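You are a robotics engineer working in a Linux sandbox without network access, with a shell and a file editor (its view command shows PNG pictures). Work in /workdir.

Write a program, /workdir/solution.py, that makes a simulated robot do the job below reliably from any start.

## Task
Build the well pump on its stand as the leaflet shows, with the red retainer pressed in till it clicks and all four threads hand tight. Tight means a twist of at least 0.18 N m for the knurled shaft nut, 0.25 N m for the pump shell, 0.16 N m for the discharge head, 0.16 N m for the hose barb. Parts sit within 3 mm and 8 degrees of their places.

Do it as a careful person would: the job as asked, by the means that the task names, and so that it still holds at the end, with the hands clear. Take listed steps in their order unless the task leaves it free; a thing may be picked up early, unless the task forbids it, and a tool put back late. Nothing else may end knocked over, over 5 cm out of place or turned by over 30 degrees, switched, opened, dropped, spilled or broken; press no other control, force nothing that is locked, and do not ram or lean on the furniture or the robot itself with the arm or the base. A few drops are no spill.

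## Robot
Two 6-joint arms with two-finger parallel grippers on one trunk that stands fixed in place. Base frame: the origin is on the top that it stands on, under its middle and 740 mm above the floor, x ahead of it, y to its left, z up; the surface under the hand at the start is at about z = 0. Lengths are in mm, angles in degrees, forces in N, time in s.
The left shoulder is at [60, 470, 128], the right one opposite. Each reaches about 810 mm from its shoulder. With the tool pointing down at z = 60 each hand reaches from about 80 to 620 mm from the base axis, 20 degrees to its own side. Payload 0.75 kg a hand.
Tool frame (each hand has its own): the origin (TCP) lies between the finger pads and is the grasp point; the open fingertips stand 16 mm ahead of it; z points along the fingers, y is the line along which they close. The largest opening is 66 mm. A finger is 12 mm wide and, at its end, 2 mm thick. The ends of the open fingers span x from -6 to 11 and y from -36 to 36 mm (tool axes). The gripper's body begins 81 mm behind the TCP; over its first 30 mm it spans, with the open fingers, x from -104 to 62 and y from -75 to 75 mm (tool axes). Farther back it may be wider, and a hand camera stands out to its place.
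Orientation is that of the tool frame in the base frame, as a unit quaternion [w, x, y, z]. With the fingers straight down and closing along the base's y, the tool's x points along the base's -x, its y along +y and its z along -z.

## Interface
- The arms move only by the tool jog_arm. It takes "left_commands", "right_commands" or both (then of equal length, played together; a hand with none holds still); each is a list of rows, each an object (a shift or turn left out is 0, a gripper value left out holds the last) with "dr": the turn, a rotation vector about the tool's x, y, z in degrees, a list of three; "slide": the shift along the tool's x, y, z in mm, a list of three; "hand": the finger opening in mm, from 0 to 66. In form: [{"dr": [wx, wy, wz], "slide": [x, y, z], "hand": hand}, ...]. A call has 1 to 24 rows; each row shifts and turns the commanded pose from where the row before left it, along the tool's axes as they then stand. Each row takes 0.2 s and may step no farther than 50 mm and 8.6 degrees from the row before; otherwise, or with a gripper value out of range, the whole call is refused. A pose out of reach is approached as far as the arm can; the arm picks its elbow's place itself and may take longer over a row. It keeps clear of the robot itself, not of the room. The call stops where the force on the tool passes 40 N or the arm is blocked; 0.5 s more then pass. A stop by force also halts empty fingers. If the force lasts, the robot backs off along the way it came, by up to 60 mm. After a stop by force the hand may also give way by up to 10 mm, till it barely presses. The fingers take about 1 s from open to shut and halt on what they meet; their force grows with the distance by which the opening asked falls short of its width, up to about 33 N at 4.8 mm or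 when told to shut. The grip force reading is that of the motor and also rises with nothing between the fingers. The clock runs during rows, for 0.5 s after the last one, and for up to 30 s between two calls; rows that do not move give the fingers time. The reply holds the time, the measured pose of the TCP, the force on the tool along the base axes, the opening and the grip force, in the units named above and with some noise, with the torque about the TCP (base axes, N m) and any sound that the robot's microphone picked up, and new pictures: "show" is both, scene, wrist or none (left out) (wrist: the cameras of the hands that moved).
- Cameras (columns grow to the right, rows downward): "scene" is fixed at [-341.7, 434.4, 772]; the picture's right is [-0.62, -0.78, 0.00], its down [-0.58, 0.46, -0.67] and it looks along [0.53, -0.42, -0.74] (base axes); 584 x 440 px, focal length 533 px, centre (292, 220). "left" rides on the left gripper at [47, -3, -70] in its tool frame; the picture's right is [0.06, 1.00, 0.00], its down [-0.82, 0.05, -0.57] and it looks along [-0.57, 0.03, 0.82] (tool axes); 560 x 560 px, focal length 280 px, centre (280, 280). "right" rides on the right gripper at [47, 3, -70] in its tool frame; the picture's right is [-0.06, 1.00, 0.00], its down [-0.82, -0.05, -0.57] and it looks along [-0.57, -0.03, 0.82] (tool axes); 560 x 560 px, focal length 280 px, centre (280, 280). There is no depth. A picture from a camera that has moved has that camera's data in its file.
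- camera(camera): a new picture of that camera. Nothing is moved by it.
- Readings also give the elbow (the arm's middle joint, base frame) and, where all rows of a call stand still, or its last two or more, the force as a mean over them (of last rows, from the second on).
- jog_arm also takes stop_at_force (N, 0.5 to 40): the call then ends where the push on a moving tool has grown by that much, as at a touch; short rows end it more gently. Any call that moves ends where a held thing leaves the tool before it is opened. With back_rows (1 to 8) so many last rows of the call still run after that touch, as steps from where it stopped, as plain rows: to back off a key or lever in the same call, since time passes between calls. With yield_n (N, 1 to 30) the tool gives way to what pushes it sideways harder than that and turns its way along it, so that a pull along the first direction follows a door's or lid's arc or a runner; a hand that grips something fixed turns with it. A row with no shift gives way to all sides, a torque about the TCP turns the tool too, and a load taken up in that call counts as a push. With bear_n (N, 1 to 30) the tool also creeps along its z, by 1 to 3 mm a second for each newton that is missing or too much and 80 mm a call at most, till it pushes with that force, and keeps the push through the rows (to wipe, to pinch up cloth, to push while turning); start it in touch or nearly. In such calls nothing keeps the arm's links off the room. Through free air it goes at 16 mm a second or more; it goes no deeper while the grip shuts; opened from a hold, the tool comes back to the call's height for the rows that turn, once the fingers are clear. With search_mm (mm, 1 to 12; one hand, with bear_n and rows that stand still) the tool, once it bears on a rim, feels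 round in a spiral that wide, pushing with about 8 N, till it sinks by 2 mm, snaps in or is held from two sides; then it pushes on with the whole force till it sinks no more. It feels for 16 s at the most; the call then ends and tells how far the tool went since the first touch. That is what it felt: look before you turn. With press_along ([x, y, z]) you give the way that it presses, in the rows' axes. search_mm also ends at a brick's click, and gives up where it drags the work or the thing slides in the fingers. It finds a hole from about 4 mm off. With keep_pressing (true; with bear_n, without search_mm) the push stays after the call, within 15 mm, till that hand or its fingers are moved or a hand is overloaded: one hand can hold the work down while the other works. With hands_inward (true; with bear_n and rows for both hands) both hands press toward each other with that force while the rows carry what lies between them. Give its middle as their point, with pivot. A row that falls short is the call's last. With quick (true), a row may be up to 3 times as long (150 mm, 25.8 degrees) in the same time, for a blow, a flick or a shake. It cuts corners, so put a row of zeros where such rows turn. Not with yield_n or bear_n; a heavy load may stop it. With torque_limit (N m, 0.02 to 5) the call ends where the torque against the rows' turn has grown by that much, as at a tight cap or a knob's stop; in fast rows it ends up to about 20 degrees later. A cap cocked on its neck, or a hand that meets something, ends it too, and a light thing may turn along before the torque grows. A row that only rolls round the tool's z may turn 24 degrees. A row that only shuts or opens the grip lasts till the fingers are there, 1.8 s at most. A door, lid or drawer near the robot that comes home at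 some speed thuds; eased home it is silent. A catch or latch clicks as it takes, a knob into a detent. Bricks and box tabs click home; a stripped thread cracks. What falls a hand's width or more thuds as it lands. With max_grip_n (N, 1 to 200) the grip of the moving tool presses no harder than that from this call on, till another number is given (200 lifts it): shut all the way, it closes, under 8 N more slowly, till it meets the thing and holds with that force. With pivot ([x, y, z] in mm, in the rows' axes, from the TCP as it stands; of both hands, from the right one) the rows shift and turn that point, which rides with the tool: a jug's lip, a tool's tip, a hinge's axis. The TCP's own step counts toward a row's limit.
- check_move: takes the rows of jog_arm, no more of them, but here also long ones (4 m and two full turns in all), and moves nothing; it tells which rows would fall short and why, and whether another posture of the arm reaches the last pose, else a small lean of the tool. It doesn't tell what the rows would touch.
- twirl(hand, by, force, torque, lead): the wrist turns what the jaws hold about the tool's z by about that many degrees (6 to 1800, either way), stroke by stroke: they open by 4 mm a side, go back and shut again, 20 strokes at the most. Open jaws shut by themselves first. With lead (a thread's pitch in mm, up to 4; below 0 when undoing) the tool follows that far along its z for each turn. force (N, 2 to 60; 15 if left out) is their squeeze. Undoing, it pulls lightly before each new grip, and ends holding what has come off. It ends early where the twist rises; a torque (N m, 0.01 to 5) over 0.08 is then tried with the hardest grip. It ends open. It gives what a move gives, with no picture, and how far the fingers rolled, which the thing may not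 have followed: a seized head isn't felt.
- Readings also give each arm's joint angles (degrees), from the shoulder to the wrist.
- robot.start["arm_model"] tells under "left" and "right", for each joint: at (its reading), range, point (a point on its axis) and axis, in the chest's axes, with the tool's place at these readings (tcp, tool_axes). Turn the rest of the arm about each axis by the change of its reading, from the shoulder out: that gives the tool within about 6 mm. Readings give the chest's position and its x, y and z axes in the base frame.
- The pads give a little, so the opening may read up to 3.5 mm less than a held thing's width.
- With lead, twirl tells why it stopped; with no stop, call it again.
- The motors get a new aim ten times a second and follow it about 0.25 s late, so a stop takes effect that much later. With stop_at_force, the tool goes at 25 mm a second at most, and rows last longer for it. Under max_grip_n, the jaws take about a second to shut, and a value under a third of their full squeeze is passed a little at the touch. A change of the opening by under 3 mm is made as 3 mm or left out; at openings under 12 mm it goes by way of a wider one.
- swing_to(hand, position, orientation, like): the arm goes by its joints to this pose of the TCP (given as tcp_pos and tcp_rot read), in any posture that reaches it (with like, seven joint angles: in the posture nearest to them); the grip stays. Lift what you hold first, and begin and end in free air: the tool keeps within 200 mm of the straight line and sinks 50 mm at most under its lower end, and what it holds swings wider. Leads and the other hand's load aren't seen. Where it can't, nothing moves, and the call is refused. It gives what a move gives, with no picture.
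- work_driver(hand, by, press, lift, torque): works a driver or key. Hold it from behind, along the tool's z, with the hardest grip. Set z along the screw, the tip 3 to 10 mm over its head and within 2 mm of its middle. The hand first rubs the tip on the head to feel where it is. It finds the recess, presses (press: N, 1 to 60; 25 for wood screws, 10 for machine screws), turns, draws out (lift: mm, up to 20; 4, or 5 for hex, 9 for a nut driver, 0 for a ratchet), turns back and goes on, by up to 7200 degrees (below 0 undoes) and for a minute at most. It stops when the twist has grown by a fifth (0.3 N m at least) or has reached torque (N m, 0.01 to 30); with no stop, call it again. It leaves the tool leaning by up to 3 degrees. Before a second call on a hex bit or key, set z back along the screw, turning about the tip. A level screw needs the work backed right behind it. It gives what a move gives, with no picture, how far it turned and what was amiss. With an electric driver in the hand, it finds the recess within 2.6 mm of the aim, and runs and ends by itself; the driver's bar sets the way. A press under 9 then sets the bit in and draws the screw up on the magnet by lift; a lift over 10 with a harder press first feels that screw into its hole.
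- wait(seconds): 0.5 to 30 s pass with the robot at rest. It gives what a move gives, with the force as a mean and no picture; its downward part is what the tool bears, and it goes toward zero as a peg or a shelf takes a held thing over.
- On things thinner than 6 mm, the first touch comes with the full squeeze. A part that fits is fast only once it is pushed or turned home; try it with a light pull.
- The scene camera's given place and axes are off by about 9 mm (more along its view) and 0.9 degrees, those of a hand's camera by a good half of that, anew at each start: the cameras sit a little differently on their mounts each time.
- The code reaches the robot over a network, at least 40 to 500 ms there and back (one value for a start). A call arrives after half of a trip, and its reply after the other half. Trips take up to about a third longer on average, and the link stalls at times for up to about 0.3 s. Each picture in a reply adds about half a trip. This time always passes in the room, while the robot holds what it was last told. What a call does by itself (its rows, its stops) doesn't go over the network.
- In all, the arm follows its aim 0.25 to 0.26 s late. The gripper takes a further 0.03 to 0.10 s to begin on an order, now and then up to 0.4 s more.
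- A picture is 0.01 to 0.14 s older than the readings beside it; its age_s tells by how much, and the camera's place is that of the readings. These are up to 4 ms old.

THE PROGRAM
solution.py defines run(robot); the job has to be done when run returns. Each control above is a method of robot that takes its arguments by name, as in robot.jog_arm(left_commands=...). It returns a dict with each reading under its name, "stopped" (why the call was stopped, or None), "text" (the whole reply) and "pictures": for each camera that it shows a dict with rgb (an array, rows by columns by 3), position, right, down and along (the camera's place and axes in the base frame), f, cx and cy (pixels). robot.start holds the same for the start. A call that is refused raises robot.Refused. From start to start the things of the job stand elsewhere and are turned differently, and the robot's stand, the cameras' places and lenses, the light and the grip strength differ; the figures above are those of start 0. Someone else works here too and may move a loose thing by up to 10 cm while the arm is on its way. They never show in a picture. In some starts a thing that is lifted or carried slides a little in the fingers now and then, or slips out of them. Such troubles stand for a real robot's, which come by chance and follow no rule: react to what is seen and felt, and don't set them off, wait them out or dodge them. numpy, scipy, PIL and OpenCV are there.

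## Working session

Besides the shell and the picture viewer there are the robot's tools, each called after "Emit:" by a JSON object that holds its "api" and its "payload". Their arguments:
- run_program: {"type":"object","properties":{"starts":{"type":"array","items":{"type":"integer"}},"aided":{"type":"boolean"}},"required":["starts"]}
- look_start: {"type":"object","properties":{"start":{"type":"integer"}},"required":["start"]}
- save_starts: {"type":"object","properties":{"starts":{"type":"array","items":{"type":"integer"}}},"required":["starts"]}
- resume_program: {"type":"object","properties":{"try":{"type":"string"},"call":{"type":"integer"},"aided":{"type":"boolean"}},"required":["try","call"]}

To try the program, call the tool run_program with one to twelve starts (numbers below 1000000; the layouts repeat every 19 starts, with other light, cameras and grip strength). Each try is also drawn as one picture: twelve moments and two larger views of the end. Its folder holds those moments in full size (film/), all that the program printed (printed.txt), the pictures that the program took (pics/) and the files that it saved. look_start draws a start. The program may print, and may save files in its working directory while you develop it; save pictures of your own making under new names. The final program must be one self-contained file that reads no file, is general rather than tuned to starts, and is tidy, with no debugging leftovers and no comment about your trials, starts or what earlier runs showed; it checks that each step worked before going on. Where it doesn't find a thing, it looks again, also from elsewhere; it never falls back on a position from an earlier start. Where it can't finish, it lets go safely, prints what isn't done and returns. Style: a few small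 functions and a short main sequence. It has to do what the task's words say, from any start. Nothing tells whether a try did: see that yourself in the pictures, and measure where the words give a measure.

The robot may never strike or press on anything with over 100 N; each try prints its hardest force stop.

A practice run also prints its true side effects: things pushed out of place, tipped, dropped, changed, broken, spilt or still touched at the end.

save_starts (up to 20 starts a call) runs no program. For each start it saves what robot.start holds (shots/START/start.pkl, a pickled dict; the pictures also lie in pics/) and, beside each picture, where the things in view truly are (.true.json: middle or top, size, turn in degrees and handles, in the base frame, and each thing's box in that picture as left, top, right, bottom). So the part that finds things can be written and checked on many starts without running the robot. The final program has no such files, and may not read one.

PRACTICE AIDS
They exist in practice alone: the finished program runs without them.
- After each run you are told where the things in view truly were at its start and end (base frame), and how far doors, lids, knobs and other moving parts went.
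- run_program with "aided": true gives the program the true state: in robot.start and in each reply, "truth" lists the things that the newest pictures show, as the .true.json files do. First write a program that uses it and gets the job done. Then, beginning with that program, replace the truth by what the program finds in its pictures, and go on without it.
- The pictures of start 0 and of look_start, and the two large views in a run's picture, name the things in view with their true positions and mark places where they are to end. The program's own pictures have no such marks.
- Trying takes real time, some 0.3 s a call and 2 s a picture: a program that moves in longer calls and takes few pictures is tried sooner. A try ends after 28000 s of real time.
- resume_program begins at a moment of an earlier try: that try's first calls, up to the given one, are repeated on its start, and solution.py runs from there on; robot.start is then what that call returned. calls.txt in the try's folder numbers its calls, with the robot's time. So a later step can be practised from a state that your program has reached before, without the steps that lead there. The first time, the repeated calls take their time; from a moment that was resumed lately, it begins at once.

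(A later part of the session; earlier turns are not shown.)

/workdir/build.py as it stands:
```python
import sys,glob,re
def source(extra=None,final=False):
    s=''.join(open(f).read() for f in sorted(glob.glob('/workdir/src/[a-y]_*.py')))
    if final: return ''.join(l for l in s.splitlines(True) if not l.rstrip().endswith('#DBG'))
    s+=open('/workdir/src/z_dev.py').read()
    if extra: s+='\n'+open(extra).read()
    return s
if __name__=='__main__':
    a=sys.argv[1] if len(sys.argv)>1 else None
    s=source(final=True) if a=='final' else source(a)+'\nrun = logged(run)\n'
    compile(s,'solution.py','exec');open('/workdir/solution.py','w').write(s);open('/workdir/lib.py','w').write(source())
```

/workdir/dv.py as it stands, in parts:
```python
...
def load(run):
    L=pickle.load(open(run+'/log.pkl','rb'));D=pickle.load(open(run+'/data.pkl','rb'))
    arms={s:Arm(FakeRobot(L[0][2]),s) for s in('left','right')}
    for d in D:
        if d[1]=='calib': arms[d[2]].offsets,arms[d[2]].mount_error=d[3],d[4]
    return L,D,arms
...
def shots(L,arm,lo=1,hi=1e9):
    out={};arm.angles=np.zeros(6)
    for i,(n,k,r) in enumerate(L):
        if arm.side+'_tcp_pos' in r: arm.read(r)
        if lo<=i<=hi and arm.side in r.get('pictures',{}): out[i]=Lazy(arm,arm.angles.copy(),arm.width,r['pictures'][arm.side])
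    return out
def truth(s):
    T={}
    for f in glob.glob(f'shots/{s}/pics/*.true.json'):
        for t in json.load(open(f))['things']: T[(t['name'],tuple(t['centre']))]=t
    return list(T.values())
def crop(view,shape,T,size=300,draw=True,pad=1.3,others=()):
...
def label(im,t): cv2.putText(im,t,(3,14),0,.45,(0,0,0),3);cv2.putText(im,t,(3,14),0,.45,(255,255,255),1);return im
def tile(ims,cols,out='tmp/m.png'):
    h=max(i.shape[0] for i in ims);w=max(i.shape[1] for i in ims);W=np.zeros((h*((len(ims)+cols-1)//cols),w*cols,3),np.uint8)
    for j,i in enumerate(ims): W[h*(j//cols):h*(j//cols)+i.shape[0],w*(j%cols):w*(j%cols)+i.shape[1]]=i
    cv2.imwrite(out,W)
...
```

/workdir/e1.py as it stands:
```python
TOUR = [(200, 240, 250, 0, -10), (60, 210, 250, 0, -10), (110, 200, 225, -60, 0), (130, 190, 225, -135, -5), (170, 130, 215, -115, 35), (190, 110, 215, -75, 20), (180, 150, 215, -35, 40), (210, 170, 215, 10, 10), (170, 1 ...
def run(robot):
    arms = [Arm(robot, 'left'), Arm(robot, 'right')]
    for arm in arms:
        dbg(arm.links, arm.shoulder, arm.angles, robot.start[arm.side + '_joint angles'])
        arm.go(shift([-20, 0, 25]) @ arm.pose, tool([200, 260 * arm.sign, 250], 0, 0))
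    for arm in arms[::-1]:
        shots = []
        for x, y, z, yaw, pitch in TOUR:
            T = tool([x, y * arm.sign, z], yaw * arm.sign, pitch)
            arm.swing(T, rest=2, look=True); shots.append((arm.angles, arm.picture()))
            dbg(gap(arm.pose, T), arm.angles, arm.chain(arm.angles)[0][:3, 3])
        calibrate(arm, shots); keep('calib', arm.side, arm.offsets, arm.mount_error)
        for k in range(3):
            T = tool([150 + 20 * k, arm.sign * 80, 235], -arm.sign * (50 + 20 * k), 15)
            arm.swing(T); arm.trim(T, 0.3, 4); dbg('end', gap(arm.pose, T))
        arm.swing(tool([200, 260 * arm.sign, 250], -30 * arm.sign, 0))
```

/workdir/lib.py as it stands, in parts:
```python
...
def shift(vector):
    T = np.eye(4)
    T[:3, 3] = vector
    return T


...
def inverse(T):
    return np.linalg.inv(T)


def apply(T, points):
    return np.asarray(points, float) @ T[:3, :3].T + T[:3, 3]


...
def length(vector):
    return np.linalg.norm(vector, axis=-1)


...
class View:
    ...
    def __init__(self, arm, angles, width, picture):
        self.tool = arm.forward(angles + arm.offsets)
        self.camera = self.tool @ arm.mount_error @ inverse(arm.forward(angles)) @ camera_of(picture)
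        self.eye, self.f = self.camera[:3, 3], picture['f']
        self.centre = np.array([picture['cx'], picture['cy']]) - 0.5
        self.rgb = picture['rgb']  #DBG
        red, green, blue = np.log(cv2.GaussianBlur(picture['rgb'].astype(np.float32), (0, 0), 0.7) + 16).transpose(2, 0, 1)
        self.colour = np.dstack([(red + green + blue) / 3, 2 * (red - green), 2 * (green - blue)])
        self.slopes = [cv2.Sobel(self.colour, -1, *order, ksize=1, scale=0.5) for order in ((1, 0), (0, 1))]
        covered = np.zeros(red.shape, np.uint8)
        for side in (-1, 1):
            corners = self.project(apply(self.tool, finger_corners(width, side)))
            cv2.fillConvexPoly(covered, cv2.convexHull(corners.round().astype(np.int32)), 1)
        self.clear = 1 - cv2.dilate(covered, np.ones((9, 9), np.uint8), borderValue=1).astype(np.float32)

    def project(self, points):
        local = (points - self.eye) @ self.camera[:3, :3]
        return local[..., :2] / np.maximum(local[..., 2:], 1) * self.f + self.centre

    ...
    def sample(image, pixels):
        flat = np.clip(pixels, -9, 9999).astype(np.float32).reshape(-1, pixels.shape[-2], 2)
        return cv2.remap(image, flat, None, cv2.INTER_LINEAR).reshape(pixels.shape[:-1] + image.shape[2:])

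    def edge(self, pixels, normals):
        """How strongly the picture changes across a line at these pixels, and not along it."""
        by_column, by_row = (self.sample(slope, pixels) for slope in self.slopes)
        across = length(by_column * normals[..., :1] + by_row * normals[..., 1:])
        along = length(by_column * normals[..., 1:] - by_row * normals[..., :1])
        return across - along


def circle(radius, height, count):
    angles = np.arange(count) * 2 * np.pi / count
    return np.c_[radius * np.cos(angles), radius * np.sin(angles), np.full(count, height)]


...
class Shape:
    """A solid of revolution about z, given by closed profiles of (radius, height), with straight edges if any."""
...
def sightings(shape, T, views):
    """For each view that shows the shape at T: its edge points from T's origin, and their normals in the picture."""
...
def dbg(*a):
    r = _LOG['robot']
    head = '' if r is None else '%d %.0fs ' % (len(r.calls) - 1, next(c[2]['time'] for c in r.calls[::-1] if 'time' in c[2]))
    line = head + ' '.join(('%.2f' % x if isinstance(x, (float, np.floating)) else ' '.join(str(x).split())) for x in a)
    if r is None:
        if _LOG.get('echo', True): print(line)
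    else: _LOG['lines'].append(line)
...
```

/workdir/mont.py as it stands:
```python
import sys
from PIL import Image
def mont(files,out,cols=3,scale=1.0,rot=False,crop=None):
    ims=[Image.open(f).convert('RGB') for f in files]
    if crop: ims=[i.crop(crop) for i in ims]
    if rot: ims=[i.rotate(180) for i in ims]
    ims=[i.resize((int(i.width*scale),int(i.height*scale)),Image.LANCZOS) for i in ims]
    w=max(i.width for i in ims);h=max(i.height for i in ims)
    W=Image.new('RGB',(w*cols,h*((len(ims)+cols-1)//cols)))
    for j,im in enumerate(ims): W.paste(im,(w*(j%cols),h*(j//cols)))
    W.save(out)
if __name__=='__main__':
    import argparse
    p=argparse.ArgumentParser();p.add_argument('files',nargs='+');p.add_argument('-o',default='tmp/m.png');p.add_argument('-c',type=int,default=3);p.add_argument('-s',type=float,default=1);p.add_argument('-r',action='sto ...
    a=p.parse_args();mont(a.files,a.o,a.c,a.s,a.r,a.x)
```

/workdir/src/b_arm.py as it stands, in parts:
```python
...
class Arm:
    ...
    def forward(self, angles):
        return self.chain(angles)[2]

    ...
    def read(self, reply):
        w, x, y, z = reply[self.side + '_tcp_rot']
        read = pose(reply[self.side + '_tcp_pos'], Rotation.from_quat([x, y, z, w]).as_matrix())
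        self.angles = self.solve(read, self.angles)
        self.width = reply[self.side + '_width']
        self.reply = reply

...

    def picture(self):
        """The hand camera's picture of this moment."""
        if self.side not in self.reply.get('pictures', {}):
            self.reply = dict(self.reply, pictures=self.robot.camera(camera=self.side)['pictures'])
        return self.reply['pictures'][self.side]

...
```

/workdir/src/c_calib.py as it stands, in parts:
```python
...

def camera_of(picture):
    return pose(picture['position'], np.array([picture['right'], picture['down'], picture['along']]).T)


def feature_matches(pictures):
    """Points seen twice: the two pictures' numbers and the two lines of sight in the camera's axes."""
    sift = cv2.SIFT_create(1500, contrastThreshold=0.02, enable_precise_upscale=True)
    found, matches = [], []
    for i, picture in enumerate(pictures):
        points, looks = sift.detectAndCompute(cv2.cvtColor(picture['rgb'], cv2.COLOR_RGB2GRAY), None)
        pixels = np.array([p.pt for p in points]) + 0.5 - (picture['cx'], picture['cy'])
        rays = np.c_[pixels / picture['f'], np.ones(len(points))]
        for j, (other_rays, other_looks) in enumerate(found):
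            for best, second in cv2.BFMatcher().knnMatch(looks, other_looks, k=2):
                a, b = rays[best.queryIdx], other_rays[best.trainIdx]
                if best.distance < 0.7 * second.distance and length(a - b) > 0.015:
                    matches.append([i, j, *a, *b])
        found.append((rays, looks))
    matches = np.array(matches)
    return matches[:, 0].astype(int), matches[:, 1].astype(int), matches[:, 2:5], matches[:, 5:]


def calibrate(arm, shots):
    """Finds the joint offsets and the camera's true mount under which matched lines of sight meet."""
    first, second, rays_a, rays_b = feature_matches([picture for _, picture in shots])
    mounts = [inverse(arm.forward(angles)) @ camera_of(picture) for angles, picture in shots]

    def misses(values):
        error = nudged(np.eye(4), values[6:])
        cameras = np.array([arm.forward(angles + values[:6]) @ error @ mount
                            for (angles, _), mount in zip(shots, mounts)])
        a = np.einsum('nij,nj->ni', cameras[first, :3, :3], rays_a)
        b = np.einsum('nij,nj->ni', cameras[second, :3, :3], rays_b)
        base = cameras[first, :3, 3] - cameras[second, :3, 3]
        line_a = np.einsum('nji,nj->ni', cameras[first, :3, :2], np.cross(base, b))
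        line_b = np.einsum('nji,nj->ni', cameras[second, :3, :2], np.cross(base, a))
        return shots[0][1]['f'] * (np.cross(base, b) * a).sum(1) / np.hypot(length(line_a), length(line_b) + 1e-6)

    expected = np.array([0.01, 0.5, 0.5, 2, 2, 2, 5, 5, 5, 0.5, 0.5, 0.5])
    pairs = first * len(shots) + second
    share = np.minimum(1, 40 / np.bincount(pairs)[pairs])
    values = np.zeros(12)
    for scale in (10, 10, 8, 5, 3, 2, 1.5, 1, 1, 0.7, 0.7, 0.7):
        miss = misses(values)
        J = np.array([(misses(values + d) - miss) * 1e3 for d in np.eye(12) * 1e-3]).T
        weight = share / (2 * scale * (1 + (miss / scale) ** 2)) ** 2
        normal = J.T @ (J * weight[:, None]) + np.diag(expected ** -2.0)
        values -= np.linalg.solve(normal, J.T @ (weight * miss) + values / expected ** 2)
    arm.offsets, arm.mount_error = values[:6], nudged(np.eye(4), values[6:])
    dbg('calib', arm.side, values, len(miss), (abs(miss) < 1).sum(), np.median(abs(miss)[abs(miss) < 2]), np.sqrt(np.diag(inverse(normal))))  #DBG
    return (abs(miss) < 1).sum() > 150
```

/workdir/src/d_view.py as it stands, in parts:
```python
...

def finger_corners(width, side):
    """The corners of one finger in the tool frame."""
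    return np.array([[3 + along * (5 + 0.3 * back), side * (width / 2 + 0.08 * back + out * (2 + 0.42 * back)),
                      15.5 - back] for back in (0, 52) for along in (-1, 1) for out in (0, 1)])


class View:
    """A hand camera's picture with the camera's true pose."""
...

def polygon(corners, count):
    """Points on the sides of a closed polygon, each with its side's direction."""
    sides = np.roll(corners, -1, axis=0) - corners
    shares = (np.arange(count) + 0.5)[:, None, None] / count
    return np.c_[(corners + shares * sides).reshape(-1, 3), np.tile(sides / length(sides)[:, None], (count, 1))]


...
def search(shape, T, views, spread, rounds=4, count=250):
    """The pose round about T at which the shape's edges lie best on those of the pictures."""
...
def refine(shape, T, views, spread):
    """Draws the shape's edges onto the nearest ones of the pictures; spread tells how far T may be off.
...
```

```bash
cd /workdir && git init -q . 2>/dev/null; cat > .gitignore <<'E'
runs
shots
tmp
pics
start0
__pycache__
E
python - <<'E'
import re
s=open('src/d_view.py').read()
s=s.replace('''    return np.array([[3 + along * (5 + 0.3 * back), side * (width / 2 + 0.08 * back + out * (2 + 0.42 * back)),
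                      15.5 - back] for back in (0, 52) for along in (-1, 1) for out in (0, 1)])''','''    return np.array([[3 + along * (5 + 0.3 * back), side * (width / 2 + 0.08 * back + out * 0.2 * back), 15.5 - back]
                     for back in (0, 72) for along in (-1, 1) for out in (0, 1)])''')
s=s.replace('''def polygon(corners, count):
    """Points on the sides of a closed polygon, each with its side's direction."""
    sides = np.roll(corners, -1, axis=0) - corners
    shares = (np.arange(count) + 0.5)[:, None, None] / count
    return np.c_[(corners + shares * sides).reshape(-1, 3), np.tile(sides / length(sides)[:, None], (count, 1))]
''','''def segments(starts, ends, count):
    """Points on straight edges, each with its edge's direction."""
    ways = np.asarray(ends, float) - starts
    shares = (np.arange(count) + 1)[:, None, None] / (count + 1)
    return np.c_[(starts + shares * ways).reshape(-1, 3), np.tile(ways / length(ways)[:, None], (count, 1))]


def polygon(corners, count):
    return segments(corners, np.roll(corners, -1, axis=0), count)


class Wire:
    """A shape of nothing but edges."""

    def __init__(self, marks):
        self.marks = marks

    def outline(self, eye):
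        return self.marks[:, :3], self.marks[:, 3:]
''')
open('src/c_view.py','w').write(s)
s=open('src/c_calib.py').read()
s=s.replace('''def calibrate(arm, shots):
    """Finds the joint offsets and the camera's true mount under which matched lines of sight meet."""
    first, second, rays_a, rays_b = feature_matches([picture for _, picture in shots])
    mounts = [inverse(arm.forward(angles)) @ camera_of(picture) for angles, picture in shots]
''','''def camera_shift(arm, shots):
    """How far the camera sits from its given place, by where it sees the open fingers."""
    angles, width, picture = shots[0]
    backdrop = np.percentile([shot[2]['rgb'] for shot in shots], 75, axis=0)
    view = View(arm, angles, width, dict(picture, rgb=backdrop))
    view.clear[:] = 1
    fingers = Wire(np.vstack([segments(c[[0, 0, 2]], [c[2], 0.6 * c[0] + 0.4 * c[4], 0.8 * c[2] + 0.1 * (c[6] + c[7])], 15)
                              for c in (finger_corners(FULL_OPEN, side) for side in (-1, 1))]))
    T = search(fingers, view.tool, [view], [20, 20, 20, 0, 0, 0], rounds=6, count=20000)
    T, support = refine(fingers, T, [view], [5, 5, 5, 0, 0, 0])
    dbg('fingers', support)  #DBG
    return (inverse(T) @ view.tool @ arm.mount_error)[:3, 3]


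def calibrate(arm, shots):
    """Finds the joint offsets and the camera's true mount under which matched lines of sight meet."""
    first, second, rays_a, rays_b = feature_matches([picture for _, _, picture in shots])
    mounts = [inverse(arm.forward(angles)) @ camera_of(picture) for angles, _, picture in shots]
''').replace("for (angles, _), mount in zip(shots, mounts)","for (angles, _, _), mount in zip(shots, mounts)").replace("shots[0][1]['f']","shots[0][2]['f']")
s=s.replace('''    expected = np.array([0.01, 0.5, 0.5, 2, 2, 2, 5, 5, 5, 0.5, 0.5, 0.5])
''','''    likely = np.r_[np.zeros(6), camera_shift(arm, shots), np.zeros(3)]
    spread = np.array([0.01, 0.4, 0.4, 2, 2, 2, 0.3, 0.3, 0.3, 0.5, 0.5, 0.5])
''').replace("values = np.zeros(12)","values = likely.copy()").replace("for scale in (10, 10, 8, 5, 3, 2, 1.5, 1, 1, 0.7, 0.7, 0.7):","for scale in np.geomspace(12, 0.7, 25):")
s=s.replace("np.diag(expected ** -2.0)","np.diag(spread ** -2.0)").replace("values / expected ** 2","(values - likely) / spread ** 2").replace(", np.sqrt(np.diag(inverse(normal))))",")")
i=s.index('def camera_of');j=s.index('def feature_matches')
cam=s[i:j];s=s[:i]+s[j:]
open('src/d_calib.py','w').write(s)
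v=open('src/c_view.py').read().replace('def finger_corners',cam+'def finger_corners');open('src/c_view.py','w').write(v)
s=open('src/b_arm.py').read()
s=s[:s.index('    def picture(self):')]+'''    def shot(self):
        """The joint angles, the opening and the hand camera's picture of this moment."""
        if self.side not in self.reply.get('pictures', {}):
            self.reply = dict(self.reply, pictures=self.robot.camera(camera=self.side)['pictures'])
        return self.angles, self.width, self.reply['pictures'][self.side]

    def look(self):
        return View(self, *self.shot())
'''
open('src/b_arm.py','w').write(s)
E
rm src/d_view.py src/c_calib.py; python build.py e1.py; cat > t1.py <<'E'
from dv import *
for run in sorted(glob.glob('runs/006_start*')):
  L,D,A=load(run);D=[]
  for side in A:
    a=A[side];S=[x.a[1:] for x in shots(L,a).values()];a.mount_error=np.eye(4);a.offsets=np.zeros(6)
    calibrate(a,S);D.append((0,'calib',side,a.offsets,a.mount_error))
  pickle.dump(D,open(run+'/data.pkl','wb'))
L=pickle.load(open('runs/005_start0/log.pkl','rb'));pickle.dump(pickle.load(open('runs/006_start0/data.pkl','rb')),open('runs/005_start0/data.pkl','wb'))
E
python t1.py | paste - - | cut -c1-170
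```

```text
fingers 0.74	calib left [ 0. 0.07 -0.07 1.42 0.08 1.63 7.13 1.17 -9.24 0.01 -0.39 0.1 ] 1972 786 0.25
fingers 0.75	calib right [-0. 0.24 0.09 -0.11 1.2 2.59 0.83 -4.99 -2.26 0.35 -0.18 0.1 ] 1785 809 0.27
fingers 0.69	calib left [-0. 0.04 -0.12 1.29 2.28 1.69 -1.84 0.82 -7.27 0.04 0.51 0.12] 1849 776 0.22
fingers 0.59	calib right [ 0. -0.05 -0.16 1.24 -0.52 -3.34 -0.53 -2.69 -4.81 -0.23 -0.04 -0.16] 2344 927 0.22
fingers 0.71	calib left [-0. 0.16 0.1 -2.06 0.91 2.74 2.93 -3.23 4.15 -0.09 -0.17 0.09] 3554 1645 0.30
fingers 0.72	calib right [-0. 0.1 -0.24 3.96 1.58 0.05 -5.61 -6.67 4.02 0.05 0.01 -0.07] 2157 887 0.36
fingers 0.73	calib left [ 0. 0.01 -0.08 0.97 -2.4 0.7 1.41 4.84 -0.44 -0.09 0.61 0.09] 3602 1665 0.21
fingers 0.69	calib right [-0. 0.16 -0.01 -1.59 1.79 0.43 0.21 -2.56 -1.13 -0.12 -0.09 0.06] 3310 1666 0.19
fingers 0.67	calib left [ -0. -0.18 -0.12 -1.91 2.75 -1.78 9.45 1.62 -15.6 0.08 0.38 -0.06] 2658 1067 0.37
fingers 0.62	calib right [ 0. 0.17 0.18 1.72 2.06 -3.9 1.86 0.17 -2.06 -0.4 -0.09 -0.26] 2606 1082 0.30
fingers 0.60	calib left [ 0. 0.07 0.14 1.29 1.83 -2.15 -9.22 2.53 7.75 0.26 -0.33 -0.16] 1811 840 0.25
fingers 0.72	calib right [ 0. 0.05 -0.24 1.62 -0.07 -0.33 -1.78 -4.74 -4.96 0.29 -0.43 -0.1 ] 2612 1127 0.27
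fingers 0.72	calib left [ 0. -0.13 0.21 -0.5 0.19 -0.89 -6.92 -5.33 11.94 0.1 0.31 -0.16] 2433 997 0.24
fingers 0.71	calib right [-0. -0.24 -0.2 1.14 -1.39 4.42 -4.73 -1.1 8.14 0.02 0.13 0.34] 3089 1382 0.19
fingers 0.61	calib left [-0. -0.12 -0.27 0.8 2.19 2.25 -4.05 -0.04 10.08 -0.16 -0.32 0.14] 2147 952 0.26
fingers 0.73	calib right [-0. 0.07 0.14 -2.41 0.13 -0.78 2.86 4.58 -1.53 0.36 -0.05 0.01] 2292 915 0.34
```

```bash
cd /workdir && cat > src/e_parts.py <<'E'

# ---------------------------------------------------------------- the parts

def tube(bore, radius, top, foot=0):
    return [(bore, foot), (radius, foot), (radius, top), (bore, top)]


def hexagon(flats, height):
    return circle(flats / 3 ** 0.5, height, 6)


PLATE = np.array([[60, 60, 10], [-60, 60, 10], [-60, -60, 10], [60, -60, 10]])
SHAPES = {
    'stand': Shape([[(0, 10), (28, 10), (28, 16), (24.5, 16), (24.5, 57), (21, 57), (21, 60), (0, 60)], tube(0, 4, 186, 158)],
                   np.vstack([polygon(PLATE, 40), segments(hexagon(12, 62), hexagon(12, 152), 25)])),
    'screen': Shape([tube(25.2, 28, 26)]),
    'impeller': Shape([tube(13, 20, 8), tube(0, 9.4, 20, 2)]),
    'diffuser': Shape([[(10.2, 0), (24.6, 0), (24.6, 20), (21.7, 20), (21.7, 22.5), (10.2, 22.5)]]),
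    'sleeve': Shape([tube(4.5, 9.4, 12)]),
    'nut': Shape([tube(4.4, 14, 12)]),
    'shell': Shape([tube(25.5, 28, 156)]),
    'head': Shape([[(16, 0), (28, 0), (28, 28), (20, 28), (20, 42), (16, 42)]]),
    'poppet': Shape([[(0, 0), (7, 0), (7, 10), (14, 10), (14, 13), (6, 13), (6, 42), (0, 42)]]),
    'retainer': Shape([tube(6, 17, 8)]),
    'barb': Shape([[(8.7, 0), (24.5, 0), (24.5, 25), (12, 30), (12, 58.7), (8.7, 58.7)]]),
}
E
python build.py e1.py; cat > t1.py <<'E'
from dv import *
L,D,A=load('runs/005_start0');Lf={k:v() for k,v in shots(L,A['left'],120).items()};Rg={k:v() for k,v in shots(L,A['right'],120).items()}
items=[('diffuser',[Lf[136],Lf[137]],(175,216)),('impeller',[Lf[138],Lf[139],Lf[135]],(116,120)),('impeller',[Lf[135],Lf[134]],(97,215)),('sleeve',[Lf[133],Lf[136],Lf[137]],(175,161)),('nut',[Lf[138],Lf[139]],(-10,127)),
('screen',[Rg[141],Rg[142],Rg[143],Rg[146]],(57,-181)),('head',[Rg[141],Rg[145],Rg[146],Rg[147]],(130,-270)),('poppet',[Rg[141],Rg[142],Rg[144],Rg[145]],(125,-182)),('barb',[Rg[144],Rg[145],Rg[148]],(218,-182)),('retainer',[Rg[146],Rg[147]],(-10,-290))]
if __name__=='__main__':
  ims=[]
  for n,V,c in items:
    S=SHAPES[n];V=list((Lf if c[1]>0 else Rg).values());T=shift([*c,8 if n!='retainer' else 2]);t=10 if n=='retainer' else 0
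    T=search(S,T,V,[8,8,3,t,t,0],count=600);T,sup=refine(S,T,V,[2,2,2,t,t,0]);print(n,T[:3,3],T[:3,2],sup)
    V=sorted([v for v,p,_ in sightings(S,T,V) if len(p)>.8*len(S.outline(apply(inverse(T),v.eye))[0])],key=lambda v:length(v.eye-T[:3,3]))
    ims+=[crop(v,S,T,390,pad=1.15) for v in V[:2]]
  tile(ims,4)
E
python t1.py
```

```text
diffuser [175.42 216.45   9.49] [-0. -0.  1.] 0.4291950400444979
impeller [116.96 120.44   9.48] [-0.  0.  1.] 0.5936506396651058
impeller [ 99.63 216.62  12.46] [ 0. -0.  1.] 0.12938890109722398
sleeve [175.69 161.8    9.15] [-0. -0.  1.] 0.6320556024937224
nut [ -8.74 127.39   9.72] [0. 0. 1.] 0.7294422435882189
screen [  56.13 -182.7     8.34] [ 0. -0.  1.] 0.5815180973619327
head [ 125.33 -271.29    7.1 ] [ 0. -0.  1.] 0.39193725504549004
poppet [ 123.91 -181.99    6.88] [ 0. -0.  1.] 0.504192040304054
barb [ 213.28 -181.      7.17] [ 0. -0.  1.] 0.5298649409728702
retainer [  -2.76 -289.13    1.59] [-0.08 -0.21  0.97] 0.09617413279730166
```

View /workdir/tmp/m.png

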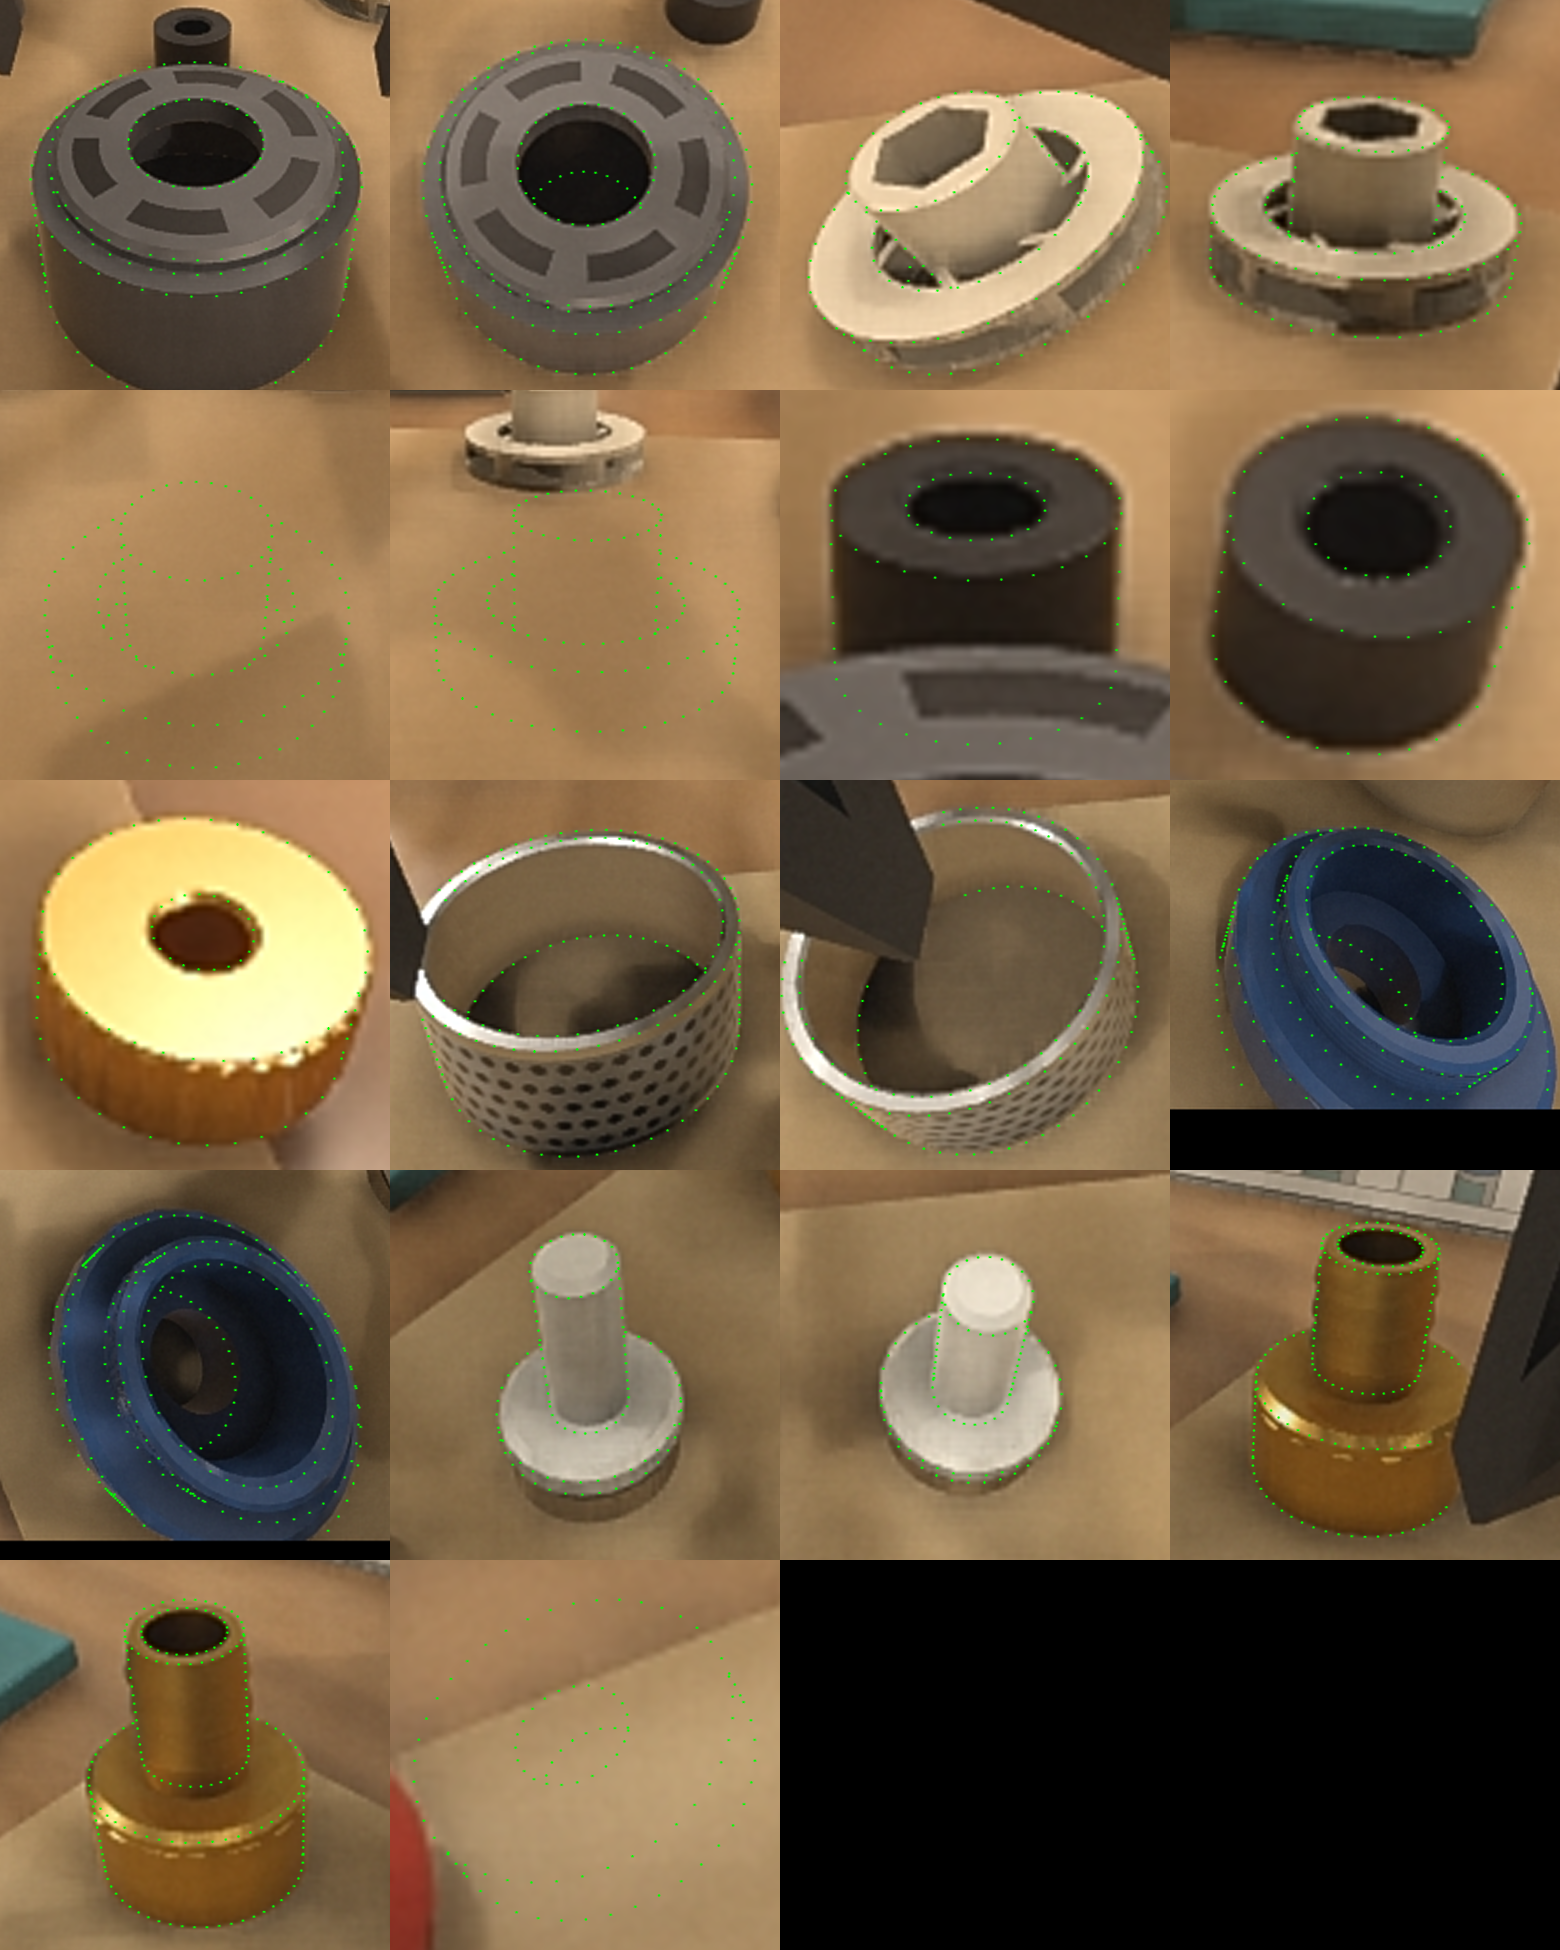

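```bash
cd /workdir && cat > tomo.py <<'E'
from dv import *
def tomo(S,pairs,r1,z0,z1,st=.25,k=3):
    R,Zz=np.meshgrid(np.arange(2,r1,st),np.arange(z1,z0,-st));acc=np.zeros(R.shape);cnt=0
    for T,v in pairs:
        e=apply(inverse(T),v.eye);a0=np.arctan2(e[1],e[0]);t=a0+np.linspace(-np.pi,np.pi,48,endpoint=False)
        P=np.stack([R[...,None]*np.cos(t),R[...,None]*np.sin(t),Zz[...,None]+0*t],-1).reshape(-1,48,3)
        out=[]
        for Q in np.array_split(P,max(1,len(P)//20000+1)):
            u=v.project(apply(T,Q));d=np.roll(u,-1,1)-np.roll(u,1,1);n=d[...,::-1]*(1,-1)/(length(d)[...,None]+1e-9)
            out.append((np.tanh(v.edge(u,n)/.08)*v.sample(v.clear,u)).mean(1))
        w=1/length(e)**2;acc+=w*np.concatenate(out).reshape(R.shape);cnt+=w
    acc/=cnt;im=cv2.applyColorMap((np.clip(acc/acc.max(),0,1)**1.5*255).astype(np.uint8),cv2.COLORMAP_INFERNO);im=cv2.resize(im,None,fx=k,fy=k,interpolation=cv2.INTER_CUBIC)
    px=lambda r,z:(int(((r-2)/st+.5)*k),int(((z1-z)/st+.5)*k))
    for p in S.profiles: cv2.polylines(im,[np.array([px(*q) for q in p])],True,(0,255,0),1)
    from scipy.ndimage import maximum_filter
    pk=np.argwhere((acc==maximum_filter(acc,7))&(acc>.35*acc.max()));pk=sorted(pk,key=lambda p:-acc[tuple(p)])[:12]
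    for p in pk: cv2.putText(im,'%.1f,%.1f'%(R[tuple(p)],Zz[tuple(p)]),(px(R[tuple(p)],Zz[tuple(p)])[0]-30,px(R[tuple(p)],Zz[tuple(p)])[1]-5),0,.38,(255,255,255))
    return im,[(round(R[tuple(p)],1),round(Zz[tuple(p)],1),round(acc[tuple(p)],2)) for p in pk]
def good(S,T,V,share=.75,n=6):
    return sorted([v for v,p,_ in sightings(S,T,V) if len(p)>share*len(S.outline(apply(inverse(T),v.eye))[0])],key=lambda v:length(v.eye-T[:3,3]))[:n]
E
cat > t2.py <<'E'
from tomo import *
from t1 import *
ims=[]
L6,_,A6=load('runs/006_start0')
VL=list(Lf.values())+[v() for v in shots(L6,A6['left']).values()];VR=list(Rg.values())+[v() for v in shots(L6,A6['right']).values()]
for n,_,c in items:
    if c==(97,215): continue
    S=SHAPES[n];V=VL if c[1]>0 else VR;T=shift([*c,8]);t=0
    if n=='retainer': T=shift([-20,-310,3]);t=15;T=search(S,T,V,[20,20,3,t,t,0],count=3000)
    T=search(S,T,V,[8,8,3,t,t,0],count=600);T,sup=refine(S,T,V,[2,2,2,t,t,0])
    if n!='retainer': T[2,3]=9.4 if c[1]>0 else 7.6
    im,pk=tomo(S,[(T,v) for v in good(S,T,V)],31,-3,S.height+4);ims.append(label(im,n));print(n,T[:3,3],T[:3,2],sup)
tile(ims[:5]+ims[8:],3);tile(ims[5:8],3,'tmp/m2.png')
E
python t2.py; python mont.py tmp/m.png tmp/m2.png -c 1
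```

```text
diffuser [175.28 216.7    9.4 ] [-0. -0.  1.] 0.4776237038469524
impeller [116.76 120.79   9.4 ] [0. 0. 1.] 0.6074409009434736
sleeve [175.52 162.04   9.4 ] [-0. -0.  1.] 0.677594923347745
nut [ -8.77 128.44   9.4 ] [0. 0. 1.] 0.625705145614067
screen [  56.01 -182.73    7.6 ] [ 0. -0.  1.] 0.6106527528715885
head [ 124.86 -271.51    7.6 ] [ 0. -0.  1.] 0.445189210929453
poppet [ 123.75 -182.02    7.6 ] [ 0. -0.  1.] 0.5397722307507822
barb [ 213.02 -181.11    7.6 ] [ 0. -0.  1.] 0.5162084468212246
retainer [   3.81 -327.84    9.29] [0.24 0.   0.97] 0.2505386646736403
```

View /workdir/tmp/m.png

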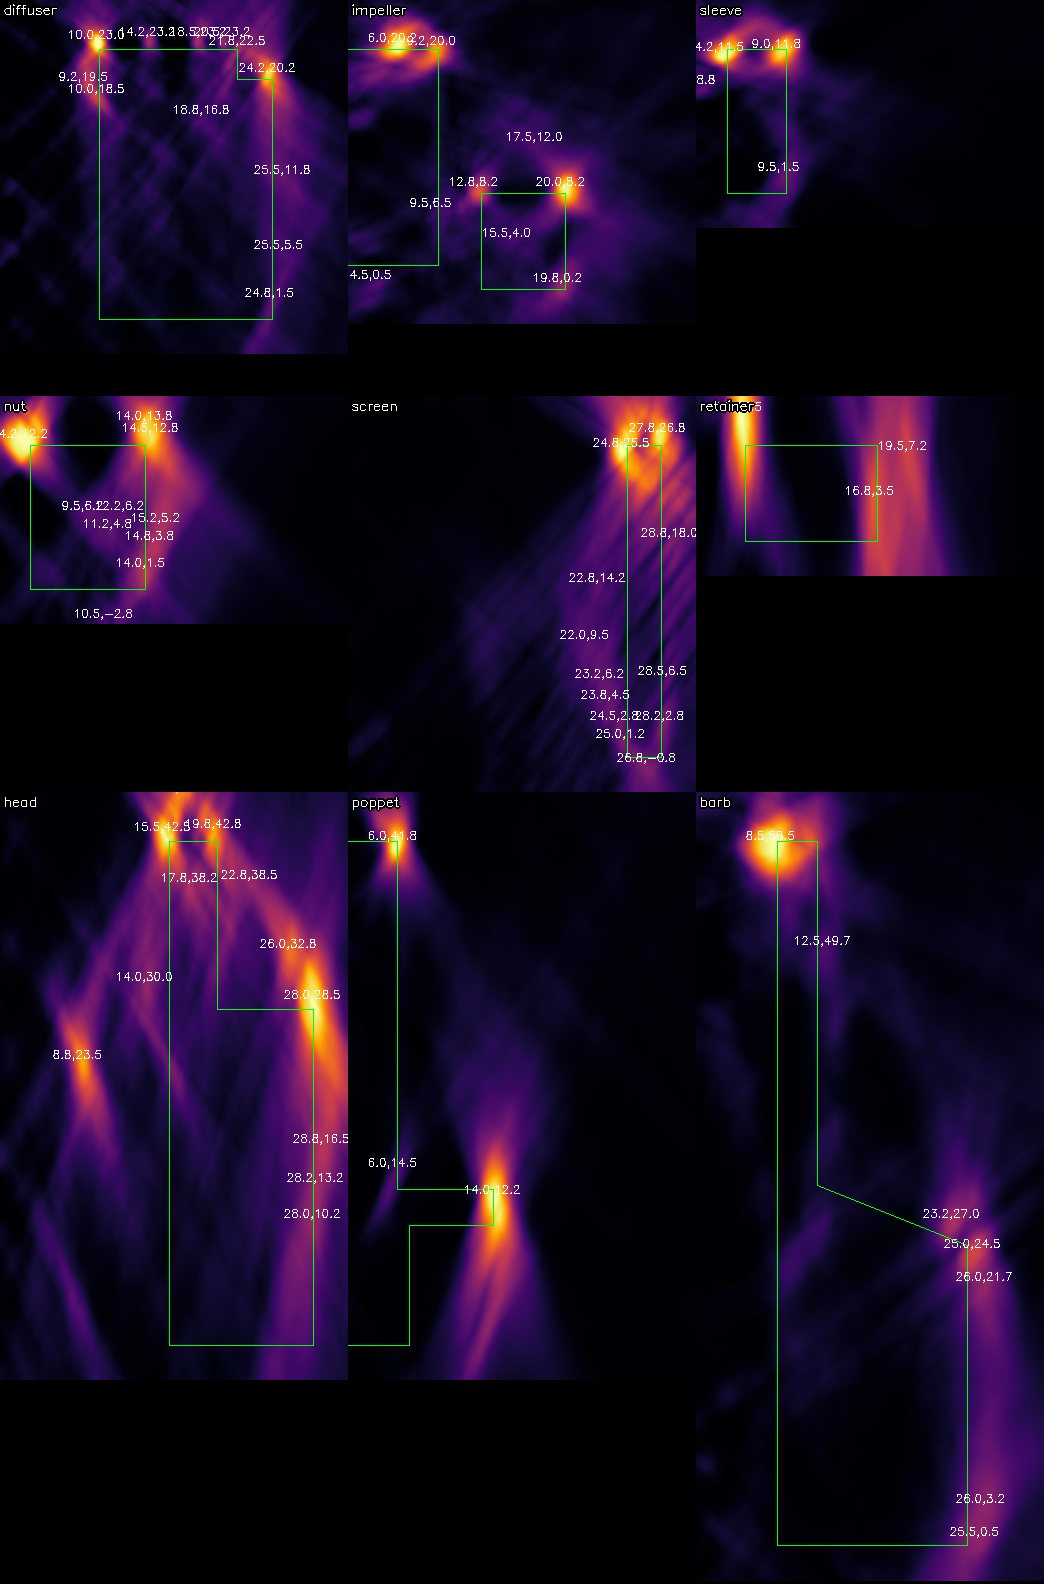

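```bash
cd /workdir && sed -i 's/(0, 0), 0.7) + 16)/(0, 0), 0.7) + 40)/' src/c_view.py && python build.py e1.py && cat > t2.py <<'E'
from dv import *
ims=[];ims2=[]
for s in (0,1,4,6,11,12,14,18):
  L,D,A=load(f'runs/006_start{s}')
  for side in A:
    V=[v() for v in shots(L,A[side]).values()];sg=A[side].sign
    G=np.stack(np.meshgrid(np.arange(340,-90,-1.5),np.arange(420,-420,-1.5),[25.],indexing='ij'),-1)[:,:,0]
    G=G[:,:330] if sg>0 else G[:,-330:]
    C=[];
    for v in V:
        u=v.project(G);c=v.sample(v.rgb.astype(np.float32),u);d=v.eye-G;ok=(v.sample(v.clear,u)>.9)&(d[...,2]/length(d)>.6);c[~ok]=np.nan;C.append(c)
    import warnings;warnings.simplefilter('ignore')
    M=np.nan_to_num(np.nanmedian(C,0)).astype(np.uint8)[...,::-1].copy()
    ims.append(label(M,f'{s} {side} {np.nanmedian(np.array(C)[:,40:230,60:270].reshape(-1,3),0).round()}'))
tile(ims,4)
E
python t2.py
```

```text
(no output)
```

View /workdir/tmp/m.png

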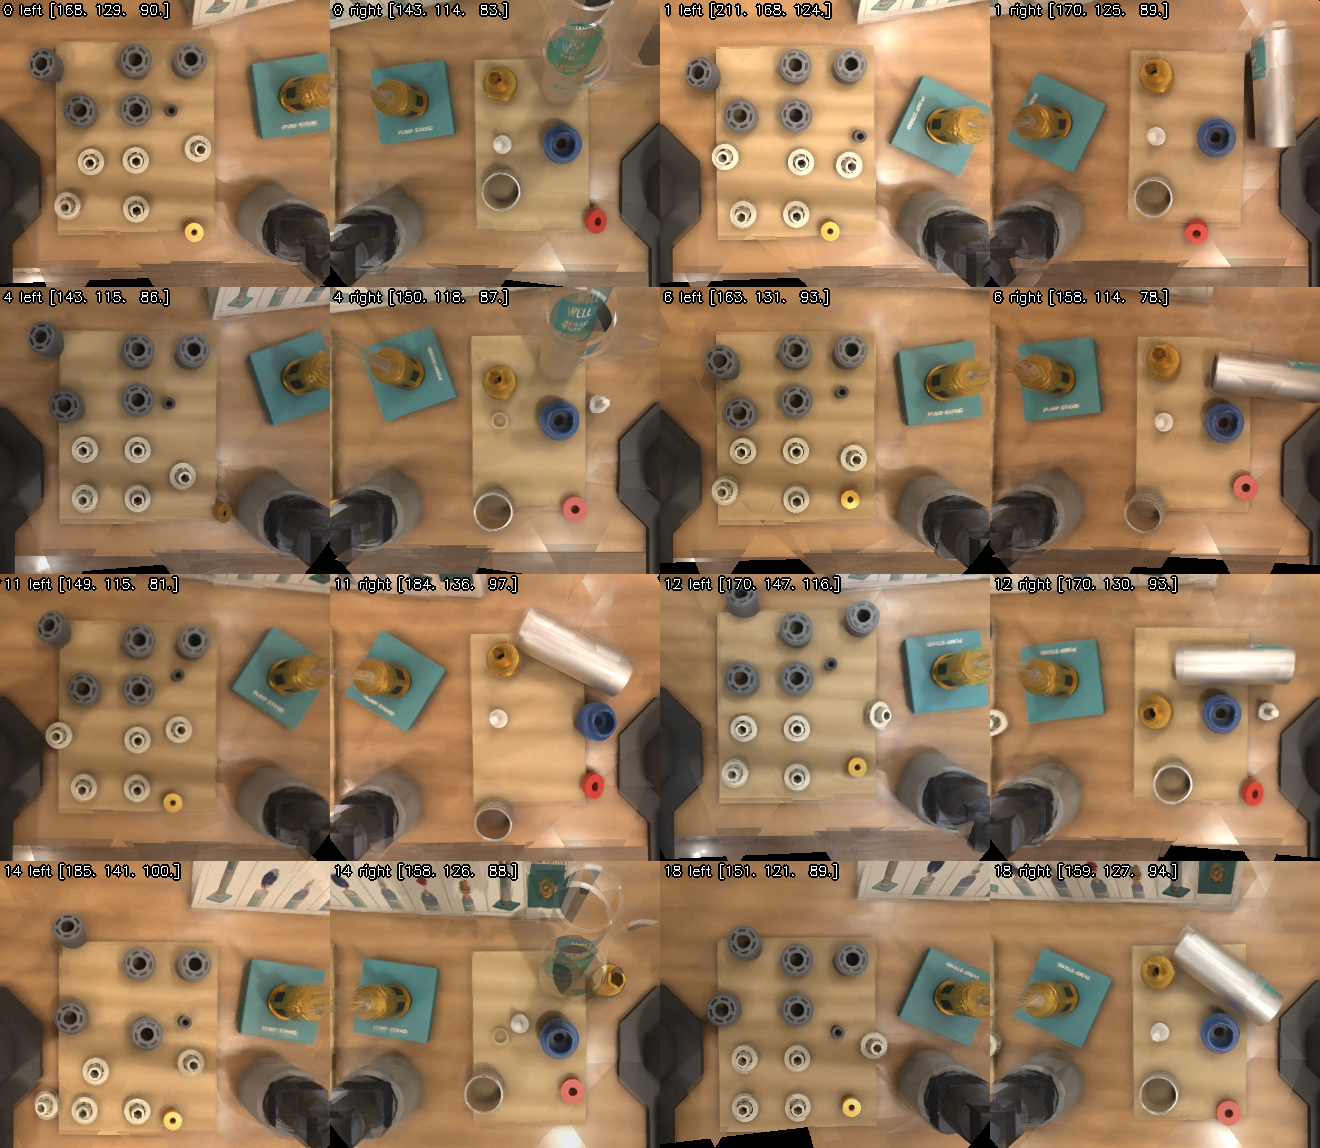

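```bash
cd /workdir && cat > t2.py <<'E'
from dv import *
import warnings;warnings.simplefilter('ignore')
K={'impeller':('impeller',16.5,8),'diffuser':('diffuser',16,22.5),'bearing sleeve':('sleeve',7,12),'knurled shaft nut':('nut',9,12),'inlet screen':('screen',26.5,26),'valve poppet':('poppet',10,13),'pump shell':('shell',26.7,156),'pump stand':('stand',40,10)}
EX={0:{'barb':(220,-180,8),'head':(135,-270,8),'retainer':(8,-322,5)},1:{'barb':(225,-180,8),'head':(135,-270,8),'retainer':(-8,-240,0)},4:{'barb':(198,-180,8),'head':(135,-270,8),'retainer':(8,-292,8)},12:{'barb':(130,-180,8),'head':(135,-270,8)},18:{'barb':(175,-180,8),'head':(85,-270,8),'retainer':(-37,-280,8)}}
R={'barb':(18,27),'head':(22,35),'retainer':(11,8)}
res={}
for s in (0,1,4,6,11,12,14,18):
  L,D,A=load(f'runs/006_start{s}');TT=truth(s)
  for side in A:
    V=[v() for v in shots(L,A[side]).values()];sg=A[side].sign
    def med(G):
        C=[]
        for v in V:
            u=v.project(G);c=v.sample(v.colour,u);d=v.eye-G;ok=(v.sample(v.clear,u)>.9)&(d[...,2]/length(d)>.6);c[~ok]=np.nan;C.append(c)
        return np.nanmedian(np.nanmedian(C,0).reshape(-1,3),0)
    G=np.stack(np.meshgrid(np.arange(-40,280,6),sg*np.arange(80,360,6),[8.],indexing='ij'),-1)[:,:,0];ref=med(G)
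    items=[(K[t['name']],t) for t in TT if t['name'] in K and (t['centre'][1]*sg>60 or t['name']=='pump stand') and t['tilt']<30]
    if sg<0: items+=[((n,)+R[n],dict(centre=c,foot_top_z=[c[2]],tilt=0)) for n,c in EX.get(s,{}).items()]
    for (n,r,z),t in items:
        S=SHAPES[n];T=shift([*t['centre'][:2],max(t['foot_top_z'][0],0) if t['tilt']<3 else 4]);k=t['tilt']
        if n!='stand': T=search(S,T,V,[9,9,3,k,k,0],count=500);T,sup=refine(S,T,V,[2,2,2,k,k,0])
        else: sup=0
        res.setdefault(n,[]).append(np.r_[med(apply(T,circle(r,z,40))[None])-ref,sup])
for n,v in res.items(): v=np.array(v);print(n,len(v),'med',np.median(v,0),'min',v.min(0),'max',v.max(0))
E
time python t2.py
```

```text
stand 16 med [-0.17 -0.8  -0.44  0.  ] min [-0.26 -0.92 -0.46  0.  ] max [-0.09 -0.69 -0.41  0.  ]
impeller 40 med [ 0.29 -0.19 -0.23  0.64] min [ 0.19 -0.34 -0.28  0.52] max [ 0.4  -0.17 -0.21  0.71]
diffuser 40 med [-0.43 -0.24 -0.41  0.52] min [-0.65 -0.26 -0.43  0.39] max [-0.15 -0.22 -0.39  0.6 ]
sleeve 8 med [-0.32 -0.22 -0.39  0.74] min [-0.35 -0.24 -0.42  0.58] max [-0.2  -0.22 -0.38  0.82]
nut 8 med [0.18 0.01 0.48 0.65] min [-0.32 -0.21  0.4   0.55] max [0.36 0.11 0.62 0.69]
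screen 8 med [ 0.31 -0.22 -0.35  0.63] min [ 0.1  -0.23 -0.37  0.56] max [ 0.38 -0.19 -0.34  0.7 ]
poppet 7 med [ 0.3  -0.23 -0.33  0.57] min [ 0.26 -0.24 -0.35  0.55] max [ 0.36 -0.22 -0.32  0.61]
shell 3 med [ 0.44 -0.27 -0.39  0.39] min [ 0.42 -0.28 -0.41  0.38] max [ 0.49 -0.23 -0.38  0.44]
barb 5 med [-0.21  0.16  0.58  0.46] min [-0.25  0.14  0.53  0.46] max [-0.15  0.17  0.61  0.52]
head 5 med [-0.22 -0.52 -0.85  0.49] min [-0.28 -0.53 -0.86  0.47] max [-0.2  -0.49 -0.8   0.53]
retainer 4 med [-0.03  0.88 -0.29  0.3 ] min [-0.18  0.69 -0.33  0.28] max [ 0.06  1.23 -0.23  0.35]
real	0m33.149s
user	0m33.676s
sys	0m0.544s
```

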